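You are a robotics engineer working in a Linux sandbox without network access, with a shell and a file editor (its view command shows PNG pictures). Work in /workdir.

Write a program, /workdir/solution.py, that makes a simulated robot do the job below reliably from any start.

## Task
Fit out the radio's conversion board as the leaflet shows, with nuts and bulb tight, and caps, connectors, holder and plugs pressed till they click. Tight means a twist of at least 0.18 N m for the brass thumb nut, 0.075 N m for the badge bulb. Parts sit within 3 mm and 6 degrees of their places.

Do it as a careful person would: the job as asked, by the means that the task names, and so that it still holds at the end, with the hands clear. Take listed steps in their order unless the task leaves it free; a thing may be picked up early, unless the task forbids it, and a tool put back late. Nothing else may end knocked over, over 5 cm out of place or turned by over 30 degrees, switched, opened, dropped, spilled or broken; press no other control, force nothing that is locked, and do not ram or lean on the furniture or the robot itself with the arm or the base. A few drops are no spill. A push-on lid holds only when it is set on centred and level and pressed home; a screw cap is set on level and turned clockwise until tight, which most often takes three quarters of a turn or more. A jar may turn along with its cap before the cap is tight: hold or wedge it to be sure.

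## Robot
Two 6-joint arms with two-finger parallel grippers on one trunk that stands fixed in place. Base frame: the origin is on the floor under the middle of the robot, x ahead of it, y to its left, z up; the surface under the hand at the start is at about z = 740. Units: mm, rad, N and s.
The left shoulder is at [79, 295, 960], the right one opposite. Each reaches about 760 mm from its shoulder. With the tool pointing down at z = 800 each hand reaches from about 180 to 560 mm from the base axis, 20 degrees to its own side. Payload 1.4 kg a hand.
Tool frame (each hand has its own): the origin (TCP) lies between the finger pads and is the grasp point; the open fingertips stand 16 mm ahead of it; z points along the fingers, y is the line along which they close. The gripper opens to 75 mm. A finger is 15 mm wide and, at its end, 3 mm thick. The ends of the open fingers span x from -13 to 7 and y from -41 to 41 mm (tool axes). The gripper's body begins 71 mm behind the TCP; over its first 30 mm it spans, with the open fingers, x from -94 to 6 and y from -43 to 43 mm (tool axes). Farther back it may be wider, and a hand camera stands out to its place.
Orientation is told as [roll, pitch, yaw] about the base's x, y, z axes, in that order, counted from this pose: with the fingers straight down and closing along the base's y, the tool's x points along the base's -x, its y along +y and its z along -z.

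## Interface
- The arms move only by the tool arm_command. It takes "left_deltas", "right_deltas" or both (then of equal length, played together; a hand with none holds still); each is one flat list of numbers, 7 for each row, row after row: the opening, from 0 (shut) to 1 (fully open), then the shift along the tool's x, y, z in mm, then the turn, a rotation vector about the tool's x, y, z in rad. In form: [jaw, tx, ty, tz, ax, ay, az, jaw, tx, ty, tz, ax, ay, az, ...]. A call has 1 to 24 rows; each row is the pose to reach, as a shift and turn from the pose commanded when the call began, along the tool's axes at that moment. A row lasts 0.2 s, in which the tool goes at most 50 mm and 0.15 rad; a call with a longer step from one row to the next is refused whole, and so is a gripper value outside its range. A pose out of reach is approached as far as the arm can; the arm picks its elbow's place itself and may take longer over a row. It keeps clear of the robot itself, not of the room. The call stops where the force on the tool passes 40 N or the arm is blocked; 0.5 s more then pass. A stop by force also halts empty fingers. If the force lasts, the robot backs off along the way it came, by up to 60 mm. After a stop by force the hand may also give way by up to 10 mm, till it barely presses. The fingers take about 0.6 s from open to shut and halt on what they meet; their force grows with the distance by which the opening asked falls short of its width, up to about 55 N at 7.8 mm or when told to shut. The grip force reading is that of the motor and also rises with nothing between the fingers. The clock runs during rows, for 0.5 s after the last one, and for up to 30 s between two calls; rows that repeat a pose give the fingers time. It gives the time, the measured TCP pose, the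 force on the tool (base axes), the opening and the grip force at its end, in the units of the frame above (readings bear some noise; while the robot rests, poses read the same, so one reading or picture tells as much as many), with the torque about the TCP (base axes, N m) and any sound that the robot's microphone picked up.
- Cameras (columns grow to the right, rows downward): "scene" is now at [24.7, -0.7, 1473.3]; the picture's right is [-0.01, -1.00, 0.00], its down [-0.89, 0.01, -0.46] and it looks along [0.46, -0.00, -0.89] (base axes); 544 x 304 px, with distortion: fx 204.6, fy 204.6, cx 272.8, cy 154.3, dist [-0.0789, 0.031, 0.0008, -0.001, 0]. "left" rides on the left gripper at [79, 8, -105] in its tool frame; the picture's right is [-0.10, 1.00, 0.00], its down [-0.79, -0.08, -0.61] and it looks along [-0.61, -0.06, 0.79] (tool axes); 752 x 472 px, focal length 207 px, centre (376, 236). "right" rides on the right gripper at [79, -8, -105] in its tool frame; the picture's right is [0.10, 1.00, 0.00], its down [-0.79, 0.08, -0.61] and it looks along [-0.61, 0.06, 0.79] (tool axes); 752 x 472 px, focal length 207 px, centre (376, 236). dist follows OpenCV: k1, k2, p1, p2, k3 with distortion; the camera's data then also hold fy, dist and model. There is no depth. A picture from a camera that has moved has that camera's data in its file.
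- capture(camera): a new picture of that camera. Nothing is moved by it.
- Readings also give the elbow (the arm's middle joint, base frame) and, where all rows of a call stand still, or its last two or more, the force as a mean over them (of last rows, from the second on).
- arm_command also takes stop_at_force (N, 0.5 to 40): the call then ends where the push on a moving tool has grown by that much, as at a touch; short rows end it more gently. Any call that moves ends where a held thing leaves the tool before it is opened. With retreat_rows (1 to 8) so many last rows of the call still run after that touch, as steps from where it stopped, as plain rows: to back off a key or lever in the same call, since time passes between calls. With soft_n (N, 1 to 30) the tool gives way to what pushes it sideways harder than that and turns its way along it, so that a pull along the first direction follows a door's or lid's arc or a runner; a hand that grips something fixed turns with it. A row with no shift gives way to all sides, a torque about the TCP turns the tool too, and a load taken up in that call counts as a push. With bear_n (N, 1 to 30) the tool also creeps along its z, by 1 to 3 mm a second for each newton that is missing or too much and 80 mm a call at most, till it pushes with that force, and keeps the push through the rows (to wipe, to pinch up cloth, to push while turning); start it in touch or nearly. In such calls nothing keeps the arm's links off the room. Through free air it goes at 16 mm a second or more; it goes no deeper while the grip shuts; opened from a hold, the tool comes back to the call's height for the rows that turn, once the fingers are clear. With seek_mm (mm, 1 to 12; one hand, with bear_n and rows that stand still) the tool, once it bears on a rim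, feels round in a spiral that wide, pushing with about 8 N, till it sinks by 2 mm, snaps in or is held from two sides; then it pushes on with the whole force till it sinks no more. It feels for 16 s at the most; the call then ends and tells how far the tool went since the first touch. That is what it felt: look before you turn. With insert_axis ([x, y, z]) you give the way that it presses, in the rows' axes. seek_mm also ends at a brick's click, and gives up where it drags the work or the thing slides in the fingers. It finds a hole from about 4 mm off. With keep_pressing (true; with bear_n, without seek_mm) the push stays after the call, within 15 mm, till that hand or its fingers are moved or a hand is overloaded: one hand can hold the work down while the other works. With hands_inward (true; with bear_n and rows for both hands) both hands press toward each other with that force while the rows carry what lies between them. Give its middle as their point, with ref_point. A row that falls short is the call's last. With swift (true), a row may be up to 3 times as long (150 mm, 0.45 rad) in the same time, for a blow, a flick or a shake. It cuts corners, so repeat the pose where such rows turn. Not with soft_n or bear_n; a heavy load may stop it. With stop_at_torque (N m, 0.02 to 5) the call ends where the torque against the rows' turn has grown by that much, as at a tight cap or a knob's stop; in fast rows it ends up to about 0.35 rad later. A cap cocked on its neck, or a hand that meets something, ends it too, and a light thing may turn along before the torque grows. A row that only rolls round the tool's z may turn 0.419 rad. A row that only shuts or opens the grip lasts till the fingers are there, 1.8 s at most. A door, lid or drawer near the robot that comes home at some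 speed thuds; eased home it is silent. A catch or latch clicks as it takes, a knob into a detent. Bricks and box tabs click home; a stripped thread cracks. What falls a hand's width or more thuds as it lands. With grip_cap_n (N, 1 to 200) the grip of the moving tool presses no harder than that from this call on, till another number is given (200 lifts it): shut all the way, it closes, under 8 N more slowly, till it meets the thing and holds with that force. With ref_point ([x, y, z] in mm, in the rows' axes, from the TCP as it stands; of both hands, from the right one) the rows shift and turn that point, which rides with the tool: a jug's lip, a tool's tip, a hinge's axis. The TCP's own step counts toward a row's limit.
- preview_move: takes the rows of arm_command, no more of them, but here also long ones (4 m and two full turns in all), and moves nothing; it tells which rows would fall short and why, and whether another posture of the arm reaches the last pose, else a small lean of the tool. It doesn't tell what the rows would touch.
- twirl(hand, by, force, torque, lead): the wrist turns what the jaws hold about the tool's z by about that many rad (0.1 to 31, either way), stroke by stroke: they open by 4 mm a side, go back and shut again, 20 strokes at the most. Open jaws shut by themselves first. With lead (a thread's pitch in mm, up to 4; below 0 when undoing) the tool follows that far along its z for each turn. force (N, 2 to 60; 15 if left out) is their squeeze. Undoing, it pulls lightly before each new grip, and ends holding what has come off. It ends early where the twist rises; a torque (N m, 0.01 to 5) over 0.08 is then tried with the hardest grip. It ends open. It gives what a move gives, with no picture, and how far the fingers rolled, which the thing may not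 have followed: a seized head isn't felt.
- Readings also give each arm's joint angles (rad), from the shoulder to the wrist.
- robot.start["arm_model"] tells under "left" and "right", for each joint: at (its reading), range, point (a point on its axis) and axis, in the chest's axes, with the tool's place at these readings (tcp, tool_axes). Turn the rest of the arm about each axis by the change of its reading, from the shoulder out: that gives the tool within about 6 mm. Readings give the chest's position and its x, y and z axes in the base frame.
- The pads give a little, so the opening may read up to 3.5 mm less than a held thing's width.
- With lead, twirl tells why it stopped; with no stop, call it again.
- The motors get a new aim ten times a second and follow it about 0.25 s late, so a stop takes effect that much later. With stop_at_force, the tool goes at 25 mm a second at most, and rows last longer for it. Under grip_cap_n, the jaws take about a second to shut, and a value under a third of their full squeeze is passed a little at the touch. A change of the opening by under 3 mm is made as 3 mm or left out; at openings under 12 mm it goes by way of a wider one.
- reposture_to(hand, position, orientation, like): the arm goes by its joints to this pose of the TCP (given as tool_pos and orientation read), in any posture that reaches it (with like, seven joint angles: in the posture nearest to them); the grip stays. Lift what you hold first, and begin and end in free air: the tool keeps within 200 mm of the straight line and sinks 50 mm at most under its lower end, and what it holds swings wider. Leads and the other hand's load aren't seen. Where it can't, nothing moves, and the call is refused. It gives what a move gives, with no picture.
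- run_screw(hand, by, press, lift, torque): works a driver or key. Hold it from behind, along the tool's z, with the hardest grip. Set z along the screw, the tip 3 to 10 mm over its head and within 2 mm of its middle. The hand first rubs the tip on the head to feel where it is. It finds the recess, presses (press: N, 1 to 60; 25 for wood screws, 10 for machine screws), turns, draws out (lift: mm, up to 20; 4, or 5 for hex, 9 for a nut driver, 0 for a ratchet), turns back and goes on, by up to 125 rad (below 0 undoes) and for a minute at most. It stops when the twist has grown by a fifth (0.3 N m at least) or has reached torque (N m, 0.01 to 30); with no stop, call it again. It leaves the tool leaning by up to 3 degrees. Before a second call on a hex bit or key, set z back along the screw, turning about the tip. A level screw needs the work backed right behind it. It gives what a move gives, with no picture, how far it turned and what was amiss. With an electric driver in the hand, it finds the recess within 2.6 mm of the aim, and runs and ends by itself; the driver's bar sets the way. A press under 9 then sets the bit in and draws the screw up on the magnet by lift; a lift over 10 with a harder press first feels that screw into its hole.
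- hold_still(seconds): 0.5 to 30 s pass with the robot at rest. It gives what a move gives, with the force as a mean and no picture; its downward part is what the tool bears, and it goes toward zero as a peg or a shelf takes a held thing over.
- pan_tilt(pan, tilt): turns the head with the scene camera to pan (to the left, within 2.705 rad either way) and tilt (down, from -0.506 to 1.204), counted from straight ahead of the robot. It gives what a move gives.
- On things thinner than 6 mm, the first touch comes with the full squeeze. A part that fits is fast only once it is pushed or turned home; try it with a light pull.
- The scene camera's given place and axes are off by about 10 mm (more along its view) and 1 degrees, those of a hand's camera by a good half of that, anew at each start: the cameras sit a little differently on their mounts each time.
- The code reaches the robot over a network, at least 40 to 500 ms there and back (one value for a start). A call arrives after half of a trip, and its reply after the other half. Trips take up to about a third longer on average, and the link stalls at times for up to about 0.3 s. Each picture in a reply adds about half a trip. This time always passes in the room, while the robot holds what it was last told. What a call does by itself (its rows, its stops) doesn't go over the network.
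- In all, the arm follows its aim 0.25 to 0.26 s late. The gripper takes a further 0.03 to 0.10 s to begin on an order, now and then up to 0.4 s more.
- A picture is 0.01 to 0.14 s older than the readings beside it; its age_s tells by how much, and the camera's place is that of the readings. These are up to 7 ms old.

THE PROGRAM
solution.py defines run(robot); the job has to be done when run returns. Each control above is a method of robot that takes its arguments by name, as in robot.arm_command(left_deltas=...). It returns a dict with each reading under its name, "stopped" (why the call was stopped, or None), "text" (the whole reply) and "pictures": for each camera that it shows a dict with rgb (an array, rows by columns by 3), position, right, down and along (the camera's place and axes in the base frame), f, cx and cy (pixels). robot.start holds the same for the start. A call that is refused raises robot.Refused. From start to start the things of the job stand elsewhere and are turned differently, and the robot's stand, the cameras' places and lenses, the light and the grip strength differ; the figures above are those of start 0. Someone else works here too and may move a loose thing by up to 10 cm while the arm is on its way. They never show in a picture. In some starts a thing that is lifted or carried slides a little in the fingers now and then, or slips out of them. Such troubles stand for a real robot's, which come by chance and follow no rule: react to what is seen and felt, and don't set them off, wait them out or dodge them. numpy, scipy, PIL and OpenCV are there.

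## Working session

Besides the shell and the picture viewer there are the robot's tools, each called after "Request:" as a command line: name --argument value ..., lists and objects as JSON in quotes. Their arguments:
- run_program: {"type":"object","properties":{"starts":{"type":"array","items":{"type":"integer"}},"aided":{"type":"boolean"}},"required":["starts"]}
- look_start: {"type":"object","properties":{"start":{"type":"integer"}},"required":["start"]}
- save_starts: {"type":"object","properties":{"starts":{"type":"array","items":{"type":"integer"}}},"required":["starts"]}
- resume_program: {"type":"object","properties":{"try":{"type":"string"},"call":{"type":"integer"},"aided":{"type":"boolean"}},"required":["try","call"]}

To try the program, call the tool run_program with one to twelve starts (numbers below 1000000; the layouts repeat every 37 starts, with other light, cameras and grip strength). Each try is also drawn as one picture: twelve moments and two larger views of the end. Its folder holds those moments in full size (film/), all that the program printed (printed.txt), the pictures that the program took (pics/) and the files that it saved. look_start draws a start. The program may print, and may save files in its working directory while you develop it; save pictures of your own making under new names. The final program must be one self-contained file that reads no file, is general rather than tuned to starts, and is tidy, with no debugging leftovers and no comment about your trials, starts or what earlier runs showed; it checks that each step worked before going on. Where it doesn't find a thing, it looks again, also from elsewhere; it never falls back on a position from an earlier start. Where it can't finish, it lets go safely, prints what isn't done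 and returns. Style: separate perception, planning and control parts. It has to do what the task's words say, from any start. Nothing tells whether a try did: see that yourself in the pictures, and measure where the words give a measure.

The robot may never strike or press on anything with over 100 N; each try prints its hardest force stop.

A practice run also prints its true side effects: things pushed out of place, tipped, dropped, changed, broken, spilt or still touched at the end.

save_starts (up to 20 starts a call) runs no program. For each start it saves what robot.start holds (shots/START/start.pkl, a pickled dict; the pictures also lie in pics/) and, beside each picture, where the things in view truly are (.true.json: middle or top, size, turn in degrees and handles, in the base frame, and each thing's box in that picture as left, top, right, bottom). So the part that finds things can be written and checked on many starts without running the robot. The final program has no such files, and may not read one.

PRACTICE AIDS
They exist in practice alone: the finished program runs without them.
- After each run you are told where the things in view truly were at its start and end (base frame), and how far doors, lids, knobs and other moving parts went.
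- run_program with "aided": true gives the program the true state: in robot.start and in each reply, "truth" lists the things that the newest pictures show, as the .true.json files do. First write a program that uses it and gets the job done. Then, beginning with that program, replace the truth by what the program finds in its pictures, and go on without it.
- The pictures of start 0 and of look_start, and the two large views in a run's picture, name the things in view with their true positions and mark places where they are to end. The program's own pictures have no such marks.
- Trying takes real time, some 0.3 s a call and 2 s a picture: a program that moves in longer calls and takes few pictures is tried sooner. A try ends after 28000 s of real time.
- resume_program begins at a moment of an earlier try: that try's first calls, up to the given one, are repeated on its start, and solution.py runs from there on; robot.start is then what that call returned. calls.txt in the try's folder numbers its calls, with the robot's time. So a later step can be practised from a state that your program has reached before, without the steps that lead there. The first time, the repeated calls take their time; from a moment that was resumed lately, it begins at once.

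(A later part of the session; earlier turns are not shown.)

```bash
cd /workdir && cat src/f_planning.py
```

```text
# ======================================================================================
# Planning
# ======================================================================================

class Trouble(Exception):
    """A step did not go as planned; it may be tried again."""

    def __init__(self, what, tool=None):
        super().__init__(what)
        self.tool = tool    # the tool pose that is to blame, if the hand did not get there


YAWS, TILTS = np.arange(24) * 15 * DEG, np.arange(-60, 71, 5) * DEG
PICK_PLAY, RELEASE_PLAY, STROKE_PLAY = 14.0, 7.0, 10.0  # how much wider than the part the fingers open
STROKE_STEP = 7.5 * DEG
BEST_TILT = -8 * DEG    # the camera sees little of a place when it is tilted down toward the bench


@dataclass
class Grasps:
    """All ways to hold a kind: the tool's pose in the part's frame, width and cost."""
    tool: np.ndarray
    width: np.ndarray
    cost: np.ndarray


@cache
def distance_to(kind):
    """A function that looks up how far points in a kind's frame are from it."""
    step, low = max(kind.radius / 60, 0.8), kind.low - 15
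    last = np.ceil((kind.high + 15 - low) / step).astype(int)
    grid = low + step * np.moveaxis(np.indices(last + 1), 0, -1)
    field = reduce(np.minimum, (s.distance(grid) for s in kind.solids if s.bulky))

    def distance(points):
        cells = np.moveaxis((points - low) / step, -1, 0)
        inside = np.array([c.clip(0, n) for c, n in zip(cells, last)])
        return ndimage.map_coordinates(field, inside, order=1) + step * norm(cells - inside, axis=0)

    return distance


def room_round(kind, tools, balls):
    """For each tool pose in a part's frame, how far its balls stay from the part."""
    return (distance_to(kind)(apply(tools, balls[:, :3])) - balls[:, 3]).min(-1)


@cache
def grasps_of(kind):
    found = []
    for grip in kind.grips:
        balls = gripper_balls(grip.width + RELEASE_PLAY)
        for depth in np.arange(grip.depth, 14.1, 2)[:3]:
            for yaw in (np.array([0, 180]) + 90 * (grip.axis == "x")) * DEG:
                R = tool_axes(yaw, np.arange(-180, 180, 5) * DEG)
                tools = pose(R, grip.point - depth * R[:, :, 2])
                cost = 0.04 * (depth - grip.depth) + 0.005 * abs(grip.point[0])
                found += [(tool, grip.width, cost) for tool in tools[room_round(kind, tools, balls) > 1]]
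    return Grasps(*map(np.array, zip(*found)))


def in_line(kind, M, tool, gap):
    """The pose into which the fingers have turned a part that lay at M, going by their gap."""
    for grip in kind.grips:
        axis, closing = M[:3, "xy".index(grip.axis)], tool[:3, 1]
        if abs(grip.width - gap) < 4 and abs(axis[2]) < 0.5:
            turn = Rotation.align_vectors(closing * np.sign(axis @ closing), axis)[0].as_rotvec()
            return twist(np.r_[0, 0, 0, turn], apply(tool, (0, 0, 10))) @ M
    return M


def spins(kind, M):
    """The poses in which a thing is the same as at M."""
    turns = kind.turns or (len(YAWS) if abs(M[2, 2]) > 0.7 else 1)
    return M @ pose(rot("z", np.arange(turns) * 2 * np.pi / turns))


def leans_of(kind):
    """Poses, from its place, in which a part may be let go there: level or leaning on an edge."""
    angles = np.arange(-kind.lean, kind.lean + 0.01, 5 * DEG)
    edges = np.outer(-np.sign(angles.round(3)), (0, kind.high[1] - 3, 0))
    R = rot("x", angles)
    return pose(R, edges * (1 - 0.45 * abs(angles))[:, None] - (R @ edges[..., None])[..., 0])


def aligned(kind, M, like):
    """Of the poses in which a thing is the same as at M, the one next to `like`."""
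    R = M[:3, :3].T @ like[:3, :3]
    spin = np.arctan2(R[1, 0] - R[0, 1], R[0, 0] + R[1, 1])
    if kind.turns:
        spin = np.round(spin * kind.turns / (2 * np.pi)) * 2 * np.pi / kind.turns
    return M @ pose(rot("z", spin))


def tilt_of(R):
    return np.arctan2(-R[..., 2, 0], -R[..., 2, 2])


def lowest(tools, balls):
    return (tools[..., 2, :3] @ balls[:, :3].T - balls[:, 3]).min(-1) + tools[..., 2, 3]


def line(A, B, step=12.0):
    """Poses on the straight way from A to B, without A."""
    move = untwist(B @ inv(A), A[:3, 3])
    n = int(max(norm(move[:3]), 200 * norm(move[3:])) / step) + 1
    return np.array([twist(move * (i + 1) / n, A[:3, 3]) @ A for i in range(n)])


@dataclass
class Leg:
    """One pick and place; `start` and `end` are poses of the part."""
    arm: Arm
    start: np.ndarray
    grasp: np.ndarray           # the tool's pose in the part's frame
    gap: float                  # of the open fingers
    width: float = None         # of the part between them; None if that will show only then
    end: np.ndarray = None
    lean: np.ndarray = None     # if the end is the part's place: its pose there when it is let go
    trailing: bool = False      # whether the part's cord lay stretched out behind it


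class RimSearch:
    """Where an opening lies from where it was seen, given the spots at which it was missed."""
    SPOTS = np.mgrid[-6:6.1:0.5, -6:6.1:0.5].reshape(2, -1).T

    def __init__(self, capture, doubt):
        self.capture, self.aim = capture, np.zeros(2)
        self.odds = (1 + (self.SPOTS @ inv(1.5 * doubt + 0.8 * np.eye(2)) * self.SPOTS).sum(1) / 6) ** -4

    def _catches(self, at):
        return np.exp(-(norm(self.SPOTS - at, axis=-1) / self.capture) ** 3)

    def missed(self, at):
        self.odds *= 1 - 0.85 * self._catches(at)
        self.aim = self.SPOTS[(self._catches(self.SPOTS[:, None]) @ self.odds).argmax()]


class Planner:
    """Finds grasps, regrasps, viewpoints and paths in a scene."""
    FAR = 20.0                      # clearances are not told apart beyond this
    HOISTED = (0.15, 1.35, 1.4)     # shoulder, elbow and wrist with the hand raised high

    def __init__(self, scene):
        self.scene, self.arms = scene, list(scene.arms.values())
        self.dice, self.setbacks = np.random.default_rng(0), []     # tool poses at which a step failed
        self.reserved = []      # kinds that count as standing on the board
        self.overlooked = []    # parts that count as gone
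        self.booked = {}        # parts, and the poses in which room is kept for them on the mat

    def blur(self, shape):
        """Noise for costs, so that a way which has failed is not taken again and again."""
        return 0.15 * len(self.setbacks) * self.dice.random(shape)

    # ---- what the arms can do

    def clearance(self, tools, balls, but=()):
        """For each tool pose, how far the balls that it carries stay from all things."""
        x, y, z = centres = (tools[:, :3, :3] @ balls[:, :3].T + tools[:, :3, 3:]).swapaxes(0, 1).astype("f4")
        body = np.minimum(np.maximum(x - TRUNK_FRONT, z - TRUNK_TOP),
                          np.hypot(x - shoulder(1)[0], abs(y) - shoulder(1)[1]) - SHOULDER_RADIUS)
        room = np.minimum(0.6 * (body - balls[:, 3]).min(1), self.FAR)
        top = np.where(x > self.scene.leaflet.pose[0, 3] - 80, LEAFLET.high[2], 105)
        which, ball = np.nonzero(z - balls[:, 3] < TABLE + top + self.FAR)
        points, radii = centres[:, which, ball], balls[ball, 3].astype("f4")
        obstacles = [(t.kind, t.pose) for t in self.scene.things if t not in [*but, *self.overlooked] and not t.held]
        for kind, M in obstacles + [(kind, self.scene.board.pose) for kind in self.reserved]:
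            corners, close = apply(M, kind.corners), np.arange(len(radii))
            for k in (1, 0, 2):
                beyond = abs(points[k, close] - (corners[:, k].min() + corners[:, k].max()) / 2)
                close = close[beyond - radii[close] < np.ptp(corners[:, k]) / 2 + self.FAR]
            local = apply(inv(M), points[:, close].T)
            np.minimum.at(room, which[close], distance_to(kind)(local) - radii[close])
        return room

    def costs(self, tools, gap, lift=0.0, but=(), margin=1.5, floor=TABLE + 1.0, spare=0.03):
        """How awkward each tool pose is for either arm; infinite where it cannot be taken."""
        balls = gripper_balls(gap)
        room = np.array([np.minimum(arm.reach(tools)[1], arm.reach(shifted(tools, lift * UP))[1])
                         for arm in self.arms])
        usable = (room.max(0) > spare) & (lowest(tools, balls) > floor)
        free = np.zeros(len(tools))
        free[usable] = self.clearance(tools[usable], balls, but)
        cost = 0.6 * np.exp(-np.maximum(free - margin, 0) / 2.5)
        cost = cost + 0.4 * np.exp(-np.maximum(room, -0.1) / 0.1) + 1.5 * np.exp(-np.maximum(room, 0) / 0.035)
        for M in self.setbacks:
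            cost += np.exp(-(((tools - M)[:, :3] / (0.7, 0.7, 0.7, 60)) ** 2).sum((1, 2)))
        return np.where((room > spare) & usable & (free > margin), cost, np.inf)

    def can_take(self, arm, tool, width, thing):
        """Whether the arm reaches a pose with the thing, and its fingers have room there."""
        balls = gripper_balls(width)
        return (arm.reach(tool)[1] > -0.05 and lowest(tool, balls) > TABLE - 8
                and self.clearance(tool[None], balls, [thing])[0] > -3)

    def hemmed_in(self, thing, fittings):
        """Whether a part can hardly be taken, or will be harder to take with the fittings in place."""
        grasps, loose = grasps_of(thing.kind), [t for t in self.scene.parts if t.loose]
        tools = (spins(thing.kind, squared(thing))[:, None] @ grasps.tool).reshape(-1, 4, 4)
        tools = tools[(abs(tools[:, 2, 1]) < 0.1) & (abs(tilt_of(tools)) < 61 * DEG)]
        costs = []
        for self.reserved in (fittings, self.reserved):
            cost = self.costs(tools, grasps.width.min() + PICK_PLAY, 30, loose, 5) + 0.5 * tilt_of(tools) ** 2
            costs.append(cost.min(initial=np.inf))
        return not costs[0] < costs[1] + 0.3

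    # ---- getting a part from where it lies to its place

    def _holds(self, thing, tools, extra, play, lift, tilt_cost):
        """Of tool poses by choice and grasp: for each arm and grasp the least cost and its choice."""
        grasps = grasps_of(thing.kind)
        cost = np.full((2,) + tools.shape[:2], np.inf)
        level = (abs(tools[..., 2, 1]) < 0.36) & (abs(tilt_of(tools)) < TILTS[-1])
        for width in set(grasps.width):
            some = level & (grasps.width == width)
            cost[:, some] = np.maximum(*[self.costs(tools[some], width + p, lift, [thing]) for p in (0, play)])
        steep = np.maximum(abs(tilt_of(tools)) - 35 * DEG, 0) / (15 * DEG)
        cost += tilt_cost * (((tilt_of(tools) - BEST_TILT) / (45 * DEG)) ** 2 + 2 * steep ** 2) + extra
        return cost.min(1), cost.argmin(1)

    def _room_on_mat(self, thing):
        """For each cell of the mat, how far it is from anything but the thing."""
        scene, gone = self.scene, [thing, *self.overlooked]
        bare = reduce(np.logical_or, [scene.footprint(t.kind, t.pose, 10) for t in gone if t.loose], scene.mat.copy())
        for other in scene.things:
            if other not in gone:
                bare &= ~scene.footprint(other.kind, other.pose, 3)
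            if other not in gone and other in self.booked:
                bare &= ~scene.footprint(other.kind, self.booked[other], 25)
        bare &= abs(scene.CELLS[..., 1] - scene.board.pose[1, 3]) < 440
        bare &= (scene.CELLS[..., 0] > TRUNK_FRONT + 60) | (abs(scene.CELLS[..., 1]) > 200)
        if thing.kind is PLUG:
            root, outward = scene.cord_root
            cords = scene.CELLS - root[:2]
            bare &= (norm(cords, axis=-1) < CORD_LENGTH) & (norm(cords, axis=-1) > 40) & (cords @ outward[:2] > 0)
        elif thing.kind in AFTER_SUPPLY:
            bare &= ~scene.footprint(CORD_ARCH, scene.board.pose, 30)
        return ndimage.distance_transform_edt(np.pad(bare, 1))[1:-1, 1:-1] * scene.CELL

    def _room_at(self, room, xy):
        cells = (xy - self.scene.CELLS[0, 0]) / self.scene.CELL
        return ndimage.map_coordinates(room, np.moveaxis(cells, -1, 0), order=1)

    def _free_spots(self, thing, axes):
        """Spots on the bare mat, and by spot, axes and yaw the cost of laying the thing there."""
        scene, kind, room = self.scene, thing.kind, self._room_on_mat(thing)
        near = np.min([norm(scene.CELLS - shoulder(arm.side)[:2], axis=-1) for arm in self.arms], axis=0) < 660
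        spots, left = [], room * near
        while left.max() > min((kind.high - kind.low)[:2]) / 2 + 14:
            spots.append(scene.CELLS[np.unravel_index(left.argmax(), left.shape)])
            left[norm(scene.CELLS - spots[-1], axis=-1) < 45] = 0
        spots = np.reshape(spots, (-1, 2))
        poses = kind.resting(rot("z", YAWS) @ axes[:, None], (0, 0))
        gaps = self._room_at(room, spots[:, None, None, None] + apply(poses, kind.hull)[..., :2]).min(-1)
        return spots, np.where(gaps > 9, np.exp(-gaps / 8), np.inf) + self._cord_cost(kind, spots, poses)

    def _cord_cost(self, kind, spots, poses):
        """By spot and pose: the supply should neither come down on its plug nor trail it across
        the board, the plug should hold the cord stretched out, and other parts keep out of its lane."""
        scene = self.scene
        if kind in AFTER_SUPPLY and CORD_ARCH not in self.reserved:
            gaps = scene.off_lane(spots[:, None, None, None] + apply(poses, kind.hull)[..., :2]).min(-1)
            return 1.5 * np.exp(-np.maximum(gaps, 0) / 12)
        if kind is SUPPLY:
            trail = scene.last_seen(PLUG)[:2, 3] - spots[:, None, None] - apply(poses, CORD_ROOT)[..., :2]
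            ways = np.linspace(scene.last_seen(SUPPLY)[:3, 3], spots @ np.eye(2, 3), 5)[1:]
            return (1.5 * np.maximum((unit(trail) * poses[..., :2, 0]).sum(-1) + 0.1, 0)
                    + 0.8 * scene.on_board(ways).any(0)[:, None, None])
        if kind is not PLUG:
            return 0.0
        root = scene.cord_root[0][:2]
        cords = root + np.linspace(0, 1, 15)[:, None, None] * (spots - root)
        cost = np.maximum(170 - norm(spots - root, axis=1), 0) / 200 * bool(scene.loose(NUT))
        for part in scene.loose(BAR) + scene.loose(NUT):
            cost += np.exp(-np.maximum(norm(cords - part.middle[:2], axis=-1).min(0) - part.kind.radius, 0) / 25)
        return cost[:, None, None] + 0.8 * (1 + (unit(spots - root)[:, None, None] * poses[..., :2, 2]).sum(-1))

    def has_room_for(self, thing):
        return np.isfinite(self._free_spots(thing, thing.pose[None, :3, :3])[1]).any()

    @staticmethod
    def _layings(kind):
        """Axes in which a part may be let go on the mat, with the rest that it then takes."""
        rests = [R for R in kind.rests if R is kind.rests[0] or R is UPRIGHT]
        layings = [(R, k, 0.0) for k, R in enumerate(rests)]
        layings += [(R @ rot(grip.axis, share * kind.self_righting), k, 0.5 * share ** 2)
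                    for k, R in enumerate(rests) for grip in kind.grips for share in (-1, -0.6, 0.6, 1)
                    if kind.self_righting and abs(R[2, "xy".index(grip.axis)]) < 0.5]
        return len(rests), *map(np.array, zip(*layings))
< truncated lines 290-305 >
...[:, None]) % len(YAWS), tilt[:, None]]
        return spots, cost + (np.where(usable, 0, np.inf)[:, None] + crowding[..., None]).astype("f4")

    def next_leg(self, thing, goal):
        """The first leg of the cheapest way to the goal, over regrasps on the mat if need be."""
        kind, grasps = thing.kind, grasps_of(thing.kind)
        starts, goals, leans = spins(kind, squared(thing)), spins(kind, goal), leans_of(kind)
        goals, leans = np.repeat(goals, len(leans), 0), np.tile(leans, (len(goals), 1, 1))
        pick, start = self._holds(thing, starts[:, None] @ grasps.tool, 0, PICK_PLAY, 30, 0.1)
        put, end = self._holds(thing, (goals @ leans)[:, None] @ grasps.tool, 3 * abs(leans[:, 2, 1:2]), RELEASE_PLAY,
                               kind.entry + kind.approach, kind.tilt_cost)
        if np.isinf(put.min()):
            raise Trouble(f"the place of the {kind.name} is out of reach")
        own = 1 + grasps.cost + self.blur(pick.shape)
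        onward = put
        if np.isfinite(pick.min()) and (pick + own + put).min() > put.min() + 2.2:
            rests, axes, settles, risk = self._layings(kind)
            spots, stop = self._stopovers(thing, axes)
            for _ in range(3):
                value = (stop[:, :, :rests] + (own + onward).astype("f4")[:, None, None, None]).min((0, 4))
                if not kind.turns:
                    upright = axes[:rests, 2, 2] > 0.9
                    value[:, upright] = value[:, upright].min(-1, keepdims=True)
                via = stop + (value[:, settles] + risk[:, None]).astype("f4")[..., None]
                onward = np.minimum(put, via.min((1, 2, 3), initial=np.inf))
        total = pick + own + onward
        a, g = np.unravel_index(total.argmin(), total.shape)
        if np.isinf(total[a, g]):
            return self.haul(thing)
        width = grasps.width[g]
        leg = Leg(self.arms[a], starts[start[a, g]], grasps.tool[g], width + PICK_PLAY, width, goals[end[a, g]])
        if put[a, g] <= onward[a, g]:
            leg.lean = leans[end[a, g]]
        else:
            spot, laying, yaw = np.unravel_index(via[a, ..., g].argmin(), via.shape[1:4])
            leg.end = kind.resting(rot("z", YAWS[yaw]) @ axes[laying], spots[spot])
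        return leg

    def leg_with_room(self, thing, goal):
        """The next leg as if the smaller parts were gone, and those of them that lie where it ends."""
        small = [t for t in self.scene.parts if t.loose and t.kind.grips and t.kind.radius < thing.kind.radius]
        try:
            self.overlooked = small
            leg = self.next_leg(thing, goal)
        finally:
            self.overlooked = []
        if leg.end is None:
            return leg, []
        self.booked[thing] = leg.end
        needed, hand = self.scene.footprint(thing.kind, leg.end, 12), gripper_balls(leg.gap)
        return leg, [t for t in small if (needed & self.scene.footprint(t.kind, t.pose, 0)).any()
                     or room_round(t.kind, inv(t.pose) @ np.array([leg.start, leg.end]) @ leg.grasp, hand).min() < 4]

    def haul(self, thing):
        """A leg that pinches a part at any angle at all, only to bring it within easy reach."""
        level = tool_axes(np.arange(0, 360, 5)[:, None] * DEG, np.r_[-40:34:10, 34:60:2] * DEG).reshape(-1, 3, 3)
        best = np.inf, None
        for lean in np.r_[0, 8, 16, 22:45:4] * DEG:
            if best[0] > 4 * np.sin(lean) ** 2 + 1.2:
                axes = (level @ rot("x", np.unique([-lean, lean]))[:, None]).reshape(-1, 3, 3)
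                best = min(best, self._pinch(thing, axes), key=lambda pair: pair[0])
        if best[1] is None:
            raise Trouble(f"the {thing.kind.name} is out of reach")
        return best[1]

    def _pinch(self, thing, R):
        """The cost and the leg of the best pinch with the tool's axes among R."""
        kind, start, width = thing.kind, squared(thing), min(grip.width for grip in thing.kind.grips)
        ideal = np.array([pose(R, apply(start, grip.point) - grip.depth * R[:, :, 2]) for grip in kind.grips])
        shallow, short = -(13 - kind.grips[0].depth) * R[:, :, 2], -np.clip(kind.radius / 4, 3.5, 12) * R[:, :, 2] * (1, 1, 0)
        tools = np.array([shifted(ideal, by) for by in (0, shallow, shallow + short)])
        some = np.max([arm.reach(tools)[1] for arm in self.arms], axis=0) > -0.03
        some[some] = room_round(kind, inv(start) @ tools[some], gripper_balls(FULL_GAP)[::12]) > 1
        tools, ideal = tools[some], np.broadcast_to(ideal, tools.shape)[some]
        best = np.inf, None
        for gap in np.linspace(width + PICK_PLAY, FULL_GAP, 5):
            balls = gripper_balls(gap)
            lift = TABLE + np.maximum(1.2 - 3 * abs(tools[:, 2, 1]) - lowest(tools, gripper_balls(width)),
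                                      -5 - lowest(tools, balls))
            lifted = shifted(tools, np.outer(np.clip(lift, 0, 5), UP))
            room = room_round(kind, inv(start) @ lifted, balls)
            bite = distance_to(kind)(apply(inv(start) @ lifted, PAD_POINTS)).min(1)
            good = (room > 1) & (lift < 5.2) & (bite < 0.65 * distance_to(kind)(np.array([kind.grips[0].point])))
            fits = lifted[good]
            cost = (self.costs(fits, gap, 25, [thing], -2, TABLE - 5.5, -0.03) + 2 * np.exp(-room[good] / 3) + gap / 100
                    + 0.3 * tilt_of(fits) ** 2 + 4 * fits[:, 2, 1] ** 2 + self.blur((2, len(fits)))
                    + 0.03 * norm(fits - ideal[good], axis=(1, 2)) + 0.3 * np.maximum(bite[good] + 5, 0)
                    + bool(kind.turns) * kind.radius / 15 * (1 - abs(fits[:, :3, 1] @ start[:3, :3]).max(1)))
            if cost.min(initial=np.inf) < best[0]:
                a, k = np.unravel_index(cost.argmin(), cost.shape)
                best = cost.min(), Leg(self.arms[a], start, inv(start) @ fits[k], gap)
        return best

    def drag(self, thing):
        """An arm, and the poses between which the back of a shut finger draws a far part nearer;
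        None where there is no room for that."""
        R = tool_axes(np.arange(-60, 61, 5)[:, None] * DEG, np.arange(50, 66, 2.5) * DEG).reshape(-1, 3, 3)
        R = (R @ rot("z", np.array([[-90], [90]]) * DEG)).reshape(-1, 3, 3)
        outward, corners = unit(R[:, :, 2] * (1, 1, 0)), apply(thing.pose, thing.kind.corners) - thing.middle
        height, shares = corners[:, 2].max() - 5, np.linspace(0.2, 1, 6)[:, None]
        beyond = (corners[corners[:, 2] > height] @ outward.T).max(0) + 9
        tips = thing.middle + height * UP + (shares * beyond)[..., None] * outward
        firsts = pose(R, tips - R @ (0.5, 0, FINGER[0, 0]))
        for way in (45, 30, 18):
            ends = [M.reshape(-1, 4, 4) for M in (firsts, shifted(firsts, -way * outward))]
            cost = np.maximum(*[self.costs(tools, 0, 25, [thing], 0.8, TABLE + 2, -0.01) for tools in ends])
            cost += (-2 * R[:, 2, 2] - 3 * shares).ravel() + self.blur(cost.shape)
            a, k = np.unravel_index(cost.argmin(), cost.shape)
            if np.isfinite(cost[a, k]):
                return self.arms[a], ends[0][k], ends[1][k]
        return None

    def resting_place(self, thing, leg):
        """Where a held part can be laid as it lay, within easy reach; at worst where it came from."""
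        start, arm = leg.start, leg.arm
        spots, crowding = self._free_spots(thing, start[None, :3, :3])
        ends = thing.kind.resting(rot("z", YAWS) @ start[:3, :3], spots[:, None]).reshape(-1, 4, 4)
        cost = self.costs(ends @ leg.grasp, leg.width + PICK_PLAY, 30, [thing], 3, TABLE - 6)[self.arms.index(arm)]
        cost += np.maximum(norm(ends[:, :2, 3] - shoulder(arm.side)[:2], axis=1) - 430, 0) / 150
        cost -= 0.5 * (thing.kind is SUPPLY) * ends[:, :3, 0] @ self.scene.board.pose[:3, 0]
        cost -= 1.5 * (thing.kind is PLUG) * ends[:, :3, 2] @ start[:3, 2]     # or the cord winds round a finger
        cost += 2 * crowding.ravel() + norm(ends[:, :3, 3] - start[:3, 3], axis=1) / 1000 + self.blur(cost.shape)
        return start if np.isinf(cost.min(initial=np.inf)) else ends[cost.argmin()]

    # ---- working on a part that is in its place

    def stroke(self, thing, seat):
        """An arm, the tool's poses in the seat's frame for one clockwise stroke, and the width."""
        grasps = grasps_of(thing.kind)
        tilts = tilt_of(grasps.tool)
        some = np.flatnonzero((abs(tilts) < 61 * DEG) & (grasps.tool[:, 1, 1] > 0.9))
        tools = pose(rot("z", -np.arange(0, 2 * np.pi - 0.01, STROKE_STEP)))[:, None] @ grasps.tool[some]
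        width = grasps.width[0]
        cost = np.maximum(*[self.costs(seat @ tools.reshape(-1, 4, 4), width + play, 12, [thing])
                            for play in (0, STROKE_PLAY)]).reshape((2,) + tools.shape[:2])
        own = grasps.cost[some] + 0.5 * tilts[some] ** 2 + self.blur((2, 1, len(some)))
        best = np.inf, None
        for steps in (18, 15, 12, 9, 7, 5, 3, 2):
            total = sum(np.roll(cost, -k, 1) for k in range(steps + 1)) / (steps + 1) + own + 8 / steps
            a, first, g = np.unravel_index(total.argmin(), total.shape)
            if total[a, first, g] < best[0]:
                best = total[a, first, g], (self.arms[a], np.roll(tools[:, g], -first, 0)[:steps + 1], width)
        if best[1] is None:
            raise Trouble(f"no way to turn the {thing.kind.name}")
        return best[1]

    def poke(self, thing, seat):
        """An arm, the tool's pose in the seat's frame with its shut fingers on top of the part,
        and the point of the tool that touches."""
        R = tool_axes(YAWS[:, None], TILTS).reshape(-1, 3, 3)
        tips = np.array([(FINGER_FRONT, 0, FINGER[0, 0]), (FINGER[0, 1], 0, FINGER[0, 0])])
        points = np.exp(-(R[:, 2] @ tips.T)) @ tips / np.exp(-(R[:, 2] @ tips.T)).sum(1, keepdims=True)
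        tools = pose(R, thing.kind.high[2] * UP - (R @ points[..., None])[..., 0])
        cost = self.costs(seat @ tools, 0, 30, [thing]) + tilt_of(R) ** 2 + self.blur((2, len(R)))
        a, k = np.unravel_index(cost.argmin(), cost.shape)
        if np.isinf(cost[a, k]):
            raise Trouble(f"no way to press on the {thing.kind.name}")
        return self.arms[a], tools[k], points[k]

    # ---- looking and travelling

    def viewpoint(self, point, distance, arm=None, sight=-UP):
        """An arm and a tool pose from which its camera sees the point along about `sight`."""
        rays = unit(np.array([(x, 0, 1) for x in (-0.3, -0.1, 0.05)]))
        R = tool_axes(YAWS[:, None], np.arange(-20, 51, 10) * DEG).reshape(-1, 1, 3, 3)
        reaches = np.array([1, 1.15, 1.35, 1.7, 2.2])[:, None, None]
        looks = (R @ rays[..., None])[..., 0] + 0 * reaches[..., None]
        tools = pose(R, point - looks * distance * reaches[..., None] - R @ CAMERA_AT).reshape(-1, 4, 4)
        cost = self.costs(tools, FULL_GAP, margin=12, floor=TABLE + 25)
        cost += (1.5 * np.log(reaches) + 1.5 * (1 - looks @ sight) + 0.15 * (rays[:, 0] + 0.3)).ravel()
        cost += self.blur(cost.shape)
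        for row, other in zip(cost, self.arms):
            row += 0.06 * norm(other.reach(tools)[0] - other.q, axis=1) + (np.inf if arm not in (None, other) else 0)
        sights = apply(tools, CAMERA_AT) - point
        bodies = [t.body for t in self.scene.things if norm(t.middle - point) > 5]
        cost += 2.0 * (cast(point + 6 * UP, unit(sights), bodies)[0] < norm(sights, axis=1))
        a, k = np.unravel_index(cost.argmin(), cost.shape)
        if np.isinf(cost[a, k]):
            raise Trouble("there is no viewpoint")
        return self.arms[a], tools[k]

    @staticmethod
    def raised(arm, M, balls, level):
        """M lifted till all balls are over the level, and drawn into reach if need be."""
        return arm.within_reach(shifted(M, max(level - lowest(M, balls), 0) * UP))

    def path(self, arm, target, balls):
        """Readings that lead the tool up, across over everything, and down to the target."""
        here = arm.pose
        for level in TABLE + np.array([45, 75, 110, 150, 200, 260]):
            tops = [self.raised(arm, M, balls, level) for M in (here, target)]
            if arm.reach(np.array(tops))[1].min() < 0:
                continue
            q0, q1 = (arm.joints_for(top) for top in tops)
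            across = np.linspace(q0, q1, int(abs(q1 - q0).max() / 0.03) + 2)[1:]
            tools = np.array([arm.pose_at(q) for q in across])
            ends = self.clearance(np.array([here, target]), balls).min()
            if (lowest(tools, balls).min() > TABLE + 40
                    and self.clearance(tools, balls).min() > (14 if level < TABLE + 150 else min(ends, 8) - 1)):
                up, down = line(here, tops[0]), line(tops[1], target)
                return [*map(arm.joints_for, up), *across, *map(arm.joints_for, down)]
        raise Trouble("no free path", target)

    def lead_in(self, arm, target, balls, supply, trailing):
        """Readings that take the supply to a spot from which its cord will trail behind it to
        the target, or None where it will anyway. Across the board the cord has to hang free."""
        here, there = supply.pose, target @ supply.local
        outward = -unit(there[:3, 0] * (1, 1, 0))
        crossing = (there[:3, 3] - here[:3, 3]) @ outward > 40 and self.scene.on_board((here + there)[:3, 3] / 2)
        straight = trailing and here[:3, 0] @ there[:3, 0] > 0.65 and not self.setbacks
        if not crossing and (straight or not self.scene.on_board(there[:3, 3])):
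            return None
        heights = (250, 215, 180, 145) if crossing else (65, 80, 100)
        angles, ranks = (a.ravel() for a in np.meshgrid(np.arange(-90, 91, 15) * DEG, range(len(heights))))
        root, ways = apply(there, CORD_ROOT), rot("z", angles) @ outward
        tools = shifted(target, 160 * ways - 35 * outward + np.outer(TABLE + np.take(heights, ranks) - root[2], UP))
        cords = root + np.array([110, 140, 170])[:, None, None] * ways
        cost = np.exp(-self._room_at(self._room_on_mat(supply), cords[..., :2]) / 15).sum(0) * crossing
        cost += 0.3 * angles ** 2 + 0.35 * ranks + 2 * self.blur(cost.shape)
        cost += 9 * (arm.reach(tools)[1] < 0.01) + 9 * (self.clearance(tools, balls) < 12)
        if cost.min() > 8:
            return None
        if not crossing:
            return self.path(arm, tools[cost.argmin()], balls)
        up = [*map(arm.joints_for, line(arm.pose, self.raised(arm, arm.pose, balls, TABLE + 110)))]
        down = arm.joints_for(tools[cost.argmin()])
        return [*up, *(np.r_[q[0], self.HOISTED, q[4:]] for q in (up[-1], down)), down]


def is_far(thing):
    """Whether a part lies beyond where fingers can close on it safely."""
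    return stretch_to(thing.middle) > 686


def squared(thing):
    """The pose of a thing with its small errors of lean taken out."""
    M = settled(thing.kind, thing.pose)
    return shifted(M, thing.middle - apply(M, thing.kind.middle))
```

```bash
cd /workdir && cat src/c_belief.py && cat src/g_control.py && grep -n "TRUNK\|SHOULDER" src/*.py
```

```text
# ======================================================================================
# Perception: what is believed
# ======================================================================================

class Belief:
    """The joint uncertainty of arms and things. Each member keeps its own best guess."""

    def __init__(self):
        self.cov, self.members = np.zeros((0, 0)), []

    def admit(self, member, spread):
        n = len(self.cov)
        self.cov = np.pad(self.cov, (0, len(spread)))
        self.cov[n:, n:] = np.diag(np.square(spread))
        self.members.append(member)
        return slice(n, len(self.cov))

    def spread(self, A):
        return A @ self.cov @ A.T

    def update(self, A, H, g, noise):
        """Takes in normal equations H z = g on z = A x + noise, x being the errors."""
        gain = self.cov @ A.T @ inv(np.eye(len(A)) + H @ (self.spread(A) + noise))
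        correction = gain @ g
        self.cov = self.cov - gain @ H @ A @ self.cov
        self.cov = (self.cov + self.cov.T) / 2
        for member in self.members:
            member.nudge(correction[member.slot])

    def replace(self, slot, A, noise):
        """The errors in a slot become A x + noise."""
        rows = A @ self.cov
        own = rows @ A.T + noise
        self.cov[slot], self.cov[:, slot] = rows, rows.T
        self.cov[slot, slot] = own

    def selector(self, slot):
        return np.eye(len(self.cov))[slot]


class Arm:
    """Where a tool and its camera truly are, given what the motors read."""
    OFFSET, BASE, MOUNT, PLAY, LOCAL, JITTER = (slice(0, 6), slice(6, 12), slice(12, 18),
                                                slice(18, 20), slice(20, 26), slice(26, 29))
    BACKLASH = 0.12 * DEG       # of the first joint, to either side
    FLEX = 0.2                  # mm / N by which a loaded tool gives way, unseen by the motors
    PASSING = np.r_[np.array([0.17, 0.09, 0.08, 0.12, 0.12, 0.12]) * DEG, 0.35, 0.35, 0.3]
    SPREAD = np.r_[np.array([1.1, 0.8, 0.8, 2.5, 2.0, 3.0]) * DEG, 5, 5, 3, 0.3 * DEG, 0.4 * DEG,
                   0.3 * DEG, [4] * 3, [0.4 * DEG] * 3, [0.08 * DEG] * 2, PASSING]

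    def __init__(self, belief, name, start):
        self.belief, self.name, self.side = belief, name, 1 if name == "left" else -1
        self.slot = belief.admit(self, self.SPREAD)
        self.errors = np.zeros(len(self.SPREAD))
        self.errors[[1, 9, 10, 18, 19]] = np.array([0.7, 0.22 * self.side, -0.6, 0.06, 0.06]) * DEG  # sag
        self.told_mount = inv(self.told_pose(start)) @ camera_pose(start["pictures"][name])
        self.q = solve_joints(self.side, self.told_pose(start))[0]
        self.gap, self.slack = start[name + "_finger_gap"], 0.0

    def told_pose(self, reply):
        R = Rotation.from_euler("xyz", reply[self.name + "_orientation"]).as_matrix()
        return pose(R @ FINGERS_DOWN, reply[self.name + "_tool_pos"])

    def moved_to(self, told, force):
        """Takes the readings after a move; the errors that belong to one posture fade."""
        q = solve_joints(self.side, told)[0]
        keep = np.r_[[0.985 * np.exp(-norm((q - self.q) * (2, 2, 2, 1, 1, 1)) / 1.4)] * 6, 0, 0, 0]
        flex = np.r_[np.zeros(8), self.FLEX * max(force[2] - 4, 0)]
        passing = slice(self.slot.start + self.LOCAL.start, self.slot.stop)
        self.belief.replace(passing, keep[:, None] * self.belief.selector(passing),
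                            np.diag((1 - keep ** 2) * self.PASSING ** 2 + (0.6 * flex) ** 2))
        self.errors[self.LOCAL.start:] = keep * self.errors[self.LOCAL.start:] + flex
        self.slack = np.clip(self.slack - (q[0] - self.q[0]), -self.BACKLASH, self.BACKLASH)
        self.q = q

    def nudge(self, by):
        self.errors += by

    @property
    def base(self):
        return twist(self.errors[self.BASE], shoulder(self.side))

    def _hang(self, q):
        """The side to which the gripper's weight takes up the play of the wrist's joints."""
        tool, points, axes = chain(self.side, q + self.errors[self.OFFSET])
        return np.tanh((np.cross(apply(tool, (-39, 0, -96)) - points[3:5], -UP) * axes[3:5]).sum(1) / 6)

    def _true_joints(self, q):
        slack = np.clip(self.slack - (q[0] - self.q[0]), -self.BACKLASH, self.BACKLASH)
        play = np.r_[slack, 0, 0, self._hang(q) * self.errors[self.PLAY], 0]
        return q + self.errors[self.OFFSET] + self.errors[self.LOCAL] + play

    def pose_at(self, q):
        return shifted(self.base @ chain(self.side, self._true_joints(q))[0], self.errors[self.JITTER])

    @property
    def pose(self):
        return self.pose_at(self.q)

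    @property
    def mount(self):
        return self.told_mount @ twist(self.errors[self.MOUNT])

    def reach(self, M):
        """Readings that put the tool at the poses M, and the room left to the joints' ends."""
        q, bend = solve_joints(self.side, inv(self.base) @ M)
        q = q - self.errors[self.OFFSET]
        room = np.minimum(q - JOINT_LOW, JOINT_HIGH - q).min(-1)
        return q, np.minimum(room, (bend - self.errors[2] - 0.25) / 3)

    def within_reach(self, M):
        """M, or the pose next to it on the same level that the arm can take."""
        inward = unit((shoulder(self.side) - M[:3, 3]) * (1, 1, 0))
        poses = shifted(M, np.outer((0, 10, 20, 35, 50, 70, -15, -30, -60), inward))
        return poses[np.minimum(self.reach(poses)[1], 0.01).argmax()]

    def joints_for(self, M):
        q = self.reach(M)[0]
        return q - (self._true_joints(q) - q - self.errors[self.OFFSET])

    def jacobian(self, camera=False):
        """The world twist of the tool, or of its camera, for each error of the belief."""
        _, points, axes = chain(self.side, self._true_joints(self.q))
        joints = adjoint(self.base) @ np.c_[np.cross(points, axes), axes].T
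        mount = adjoint(self.pose @ self.mount) * camera
        own = np.c_[joints, adjoint(pose(p=shoulder(self.side))), mount,
                    joints[:, 3:5] * self._hang(self.q), joints, np.eye(6, 3)]
        return own @ self.belief.selector(self.slot)


class Thing:
    """A thing that lies in the room (no parent), rides on another thing or is held by an arm."""

    def __init__(self, belief, kind):
        self.belief, self.kind = belief, kind
        self.slot = belief.admit(self, np.ones(6))
        self.parent, self.local, self.known = None, np.eye(4), False
        self.grain = np.inf     # the size of a pixel in the picture in which it was recognised
        self.inspected = False  # whether that was a close look from above

    def nudge(self, by):
        self.local = self.local @ twist(by)

    @property
    def pose(self):
        return self.parent.pose @ self.local if self.parent else self.local

    @property
    def middle(self):
        return apply(self.pose, self.kind.middle)

    @property
    def body(self):
        return self.kind.solids, self.pose

    @property
    def loose(self):
        return self.known and self.parent is None and self.kind in LOOSE_KINDS

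    @property
    def held(self):
        return isinstance(self.parent, Arm)

    def rides_on(self, other):
        return self.parent is other or isinstance(self.parent, Thing) and self.parent.rides_on(other)

    def jacobian(self):
        own = adjoint(self.pose) @ self.belief.selector(self.slot)
        return own + self.parent.jacobian() if self.parent else own

    def doubt(self, against, point):
        """The covariance of a point that rides on the thing, as seen from another thing."""
        return self.belief.spread((adjoint(pose(p=-point)) @ (self.jacobian() - against.jacobian()))[:3])

    def _own_noise(self, spread, axes):
        A = adjoint(pose(self.pose[:3, :3].T @ axes, self.kind.middle))
        return A @ np.diag(np.square(spread)) @ A.T

    def put(self, M, spread, parent=None):
        """Starts afresh at M; spread is about the middle, in the room's axes."""
        self.parent, self.known = parent, True
        self.local = inv(parent.pose) @ M if parent else M
        self.belief.replace(self.slot, 0 * self.belief.selector(self.slot),
                            self._own_noise(spread, np.eye(3)))

    def forget(self):
        self.hand_to(None)
        self.known = False

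    def loosen(self, spread, axes=np.eye(3)):
        self.belief.cov[self.slot, self.slot] += self._own_noise(spread, axes)

    def hand_to(self, parent):
        """Changes the parent and keeps all that is known about the pose."""
        M, A = self.pose, self.jacobian() - (parent.jacobian() if parent else 0)
        self.belief.replace(self.slot, adjoint(inv(M)) @ A, 0)
        self.parent, self.local = parent, inv(parent.pose) @ M if parent else M

    def constrain(self, M, spread, axes=np.eye(3), against=None):
        """Takes it as measured that the thing is at M, which rides on `against`."""
        frame = pose(axes, self.middle)
        A = adjoint(inv(frame)) @ (self.jacobian() - (against.jacobian() if against else 0))
        H = np.diag(1 / np.square(spread))
        self.belief.update(A, H, H @ untwist(inv(frame) @ M @ inv(self.pose) @ frame), 0)


def camera_pose(picture):
    u, _, v = np.linalg.svd(np.array([picture["right"], picture["down"], picture["along"]]).T)
    return pose(u @ v, picture["position"])


# ======================================================================================
# Control: one hand
# ======================================================================================

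class Hand:
    """Drives one arm so that its true tool, not its command, goes where it is sent."""
    STIFFNESS = np.array([370, 370, 370, 16, 16, 16]) * 1e3     # of the joints, N mm / rad
    ROW_SHIFT, ROW_TURN, ROWS = 42.0, 0.125, 22

    def __init__(self, robot, scene, arm):
        self.robot, self.scene, self.arm = robot, scene, arm
        self.aim, self.jaw, self.parked = self.told, 1.0, False
        self.held, self.leg = None, None
        self.force, self.moment, self.clicks = np.zeros(3), np.zeros(3), 0

    @property
    def told(self):
        return chain(self.arm.side, self.arm.q)[0]

    @property
    def balls(self):
        own = gripper_balls(max(self.arm.gap, self.jaw * FULL_GAP))
        if self.held is None:
            return own
        points = apply(self.held.local, self.held.kind.hull)
        return np.vstack([own, np.c_[points, np.zeros(len(points))]])

    @property
    def parking(self):
        return pose(tool_axes(0.7 * self.arm.side, 0.12), (285, 480 * self.arm.side, 1000))

    @property
    def bears(self):
        """Whether the tool rests on something."""
        return self.force[2] > 7

    def grips(self, width):
        return self.jaw == 0 and max(width - 4.5, 4) < self.arm.gap < width + 1.5

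    def _listen(self, reply):
        for sounds in re.findall("heard:(.*)", reply["text"]):
            self.clicks += len(re.findall("snap|click", sounds)) - sounds.count("pop")
        return reply

    def look(self):
        name = self.arm.name
        return self.scene.view_from(self.arm, self._listen(self.robot.capture(camera=name))["pictures"][name])

    def _send(self, aims, **options):
        """One call, a row for each aim. Tells whether a torque that was waited for ended it."""
        arm, rows = self.arm, []
        for aim in aims:
            rows += [self.jaw, *untwist(inv(self.aim) @ aim)]
        try:
            reply = self._listen(self.robot.arm_command(**{arm.name + "_deltas": list(map(float, rows))}, **options))
        except self.robot.Refused as refusal:
            raise Trouble(f"move refused: {refusal}")
        self.force = np.array(reply.get(arm.name + "_mean force", reply[arm.name + "_force"]))
        self.moment = np.array(reply[arm.name + "_moment"])
        arm.moved_to(arm.told_pose(reply), self.force)
        arm.gap, self.parked = reply[arm.name + "_finger_gap"], False
        behind = "short by" in reply["text"] and norm((self.told - aims[-1])[:3, 3]) > 35 and not self.bears
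        self.aim = self.told if reply["stopped"] or behind else aims[-1]
        if behind:
            raise Trouble("the arm falls short")
        if reply["stopped"] and "torque grew" not in reply["stopped"]:
            raise Trouble(f"move stopped: {reply['stopped']}")
        return bool(reply["stopped"])

    def follow(self, readings, pace=1.0, trust=0.6, **options):
        """Runs through joint readings, easing in and out. The share `trust` of what the
        tool then falls short is made up for in all later moves."""
        readings = np.array([solve_joints(self.arm.side, self.aim)[0], *readings])
        tools = np.array([chain(self.arm.side, q)[0] for q in readings])
        steps = np.array([untwist(D) for D in inv(tools[:-1]) @ tools[1:]])
        rows = np.maximum(norm(steps[:, :3], axis=1) / self.ROW_SHIFT, norm(steps[:, 3:], axis=1) / self.ROW_TURN)
        along = np.r_[0, np.cumsum(np.maximum(rows, abs(np.diff(readings, axis=0)).max(1) / 0.2) + 1e-6)] / pace
        speeds = np.ones(int(along[-1] + 2.3) if along[-1] > 0.3 else 1)
        speeds[[0, -1]] = 0.5, 0.2
        at = np.cumsum(speeds) / speeds.sum() * along[-1]
        route = np.array([np.interp(at, along, joint) for joint in readings.T]).T
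        for part in np.array_split(route, (len(route) - 1) // self.ROWS + 1):
            if self._send([chain(self.arm.side, q)[0] for q in part], **options):
                return True
        self.aim = self.aim @ twist(trust * (not self.bears) * untwist(inv(self.aim) @ self.told))
        return False

    def _pushing(self, q, push, point=(0, 0, 0)):
        """The aim with which the soft joints, held at q, push down at a point of the tool frame."""
        tool, points, axes = chain(self.arm.side, q)
        return q + push * (np.cross(apply(tool, point) - points, -UP) * axes).sum(1) / self.STIFFNESS

    def trace(self, tools, pace, trust=0.0, push=0.0, **options):
        return self.follow([self._pushing(self.arm.joints_for(M), push) for M in tools], pace, trust, **options)

    def glide(self, target, pace=0.5, trust=0.6):
        """Takes the tool straight to the target."""
        self.trace(line(self.arm.pose, target), pace, trust)

    def rise(self, height, pace=0.4):
        """Lifts the tool, as straight as the arm's reach allows."""
        self.glide(self.arm.within_reach(shifted(self.arm.pose, height * UP)), pace)

    def withdraw(self, way):
        """Draws the open fingers back from a part, and up."""
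        M = self.arm.pose
        self.glide(self.arm.within_reach(shifted(M, 16 * UP - way * M[:3, 2])), 0.4)

    def settle(self, target, point=(0, 0, 0), tolerance=1.1):
        """Comes down on the target, and hops till a point of the tool frame is within the
        tolerance. Always arriving from above keeps the joints' friction the same.
        Where it rests on something, it aims a little higher."""
        for _ in range(4):
            if self.bears:
                target = shifted(target, 1.5 * UP)
            elif norm((apply(target, point) - apply(self.arm.pose, point)) * (1, 1, 0.7)) < tolerance:
                break
            self.trace([shifted(target, 5 * UP), target], 0.12, 0.6)

    def press(self, point, way, limit=28.0):
        """Pushes down at a point of the tool frame, harder and harder, till a click is heard
        or the tool has gone that way; then it eases off. True after a click."""
        q, clicks, floor = solve_joints(self.arm.side, self.aim)[0], self.clicks, self.arm.pose[2, 3] - way
        for push in np.arange(6, 2.2 * limit, 5):
            self._send([chain(self.arm.side, self._pushing(q, f, point))[0] for f in (push - 2.5, push, push, push)])
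            if self.clicks > clicks or self.force[2] > limit or self.arm.pose[2, 3] < floor:
                break
        self.trace([self.arm.pose], 0.4)
        return self.clicks > clicks

    def open(self, gap):
        self.jaw = min(gap / FULL_GAP, 1.0)
        self._send([self.aim], grip_cap_n=200)

    def close(self, force):
        self.jaw = 0.0
        self._send([self.aim] * 2, grip_cap_n=force)


src/b_models.py:161:TRUNK_FRONT, TRUNK_TOP, SHOULDER_RADIUS = 160.0, 905.0, 80.0
src/f_planning.py:160:        body = np.minimum(np.maximum(x - TRUNK_FRONT, z - TRUNK_TOP),
src/f_planning.py:161:                          np.hypot(x - shoulder(1)[0], abs(y) - shoulder(1)[1]) - SHOULDER_RADIUS)
src/f_planning.py:231:        bare &= (scene.CELLS[..., 0] > TRUNK_FRONT + 60) | (abs(scene.CELLS[..., 1]) > 200)
```

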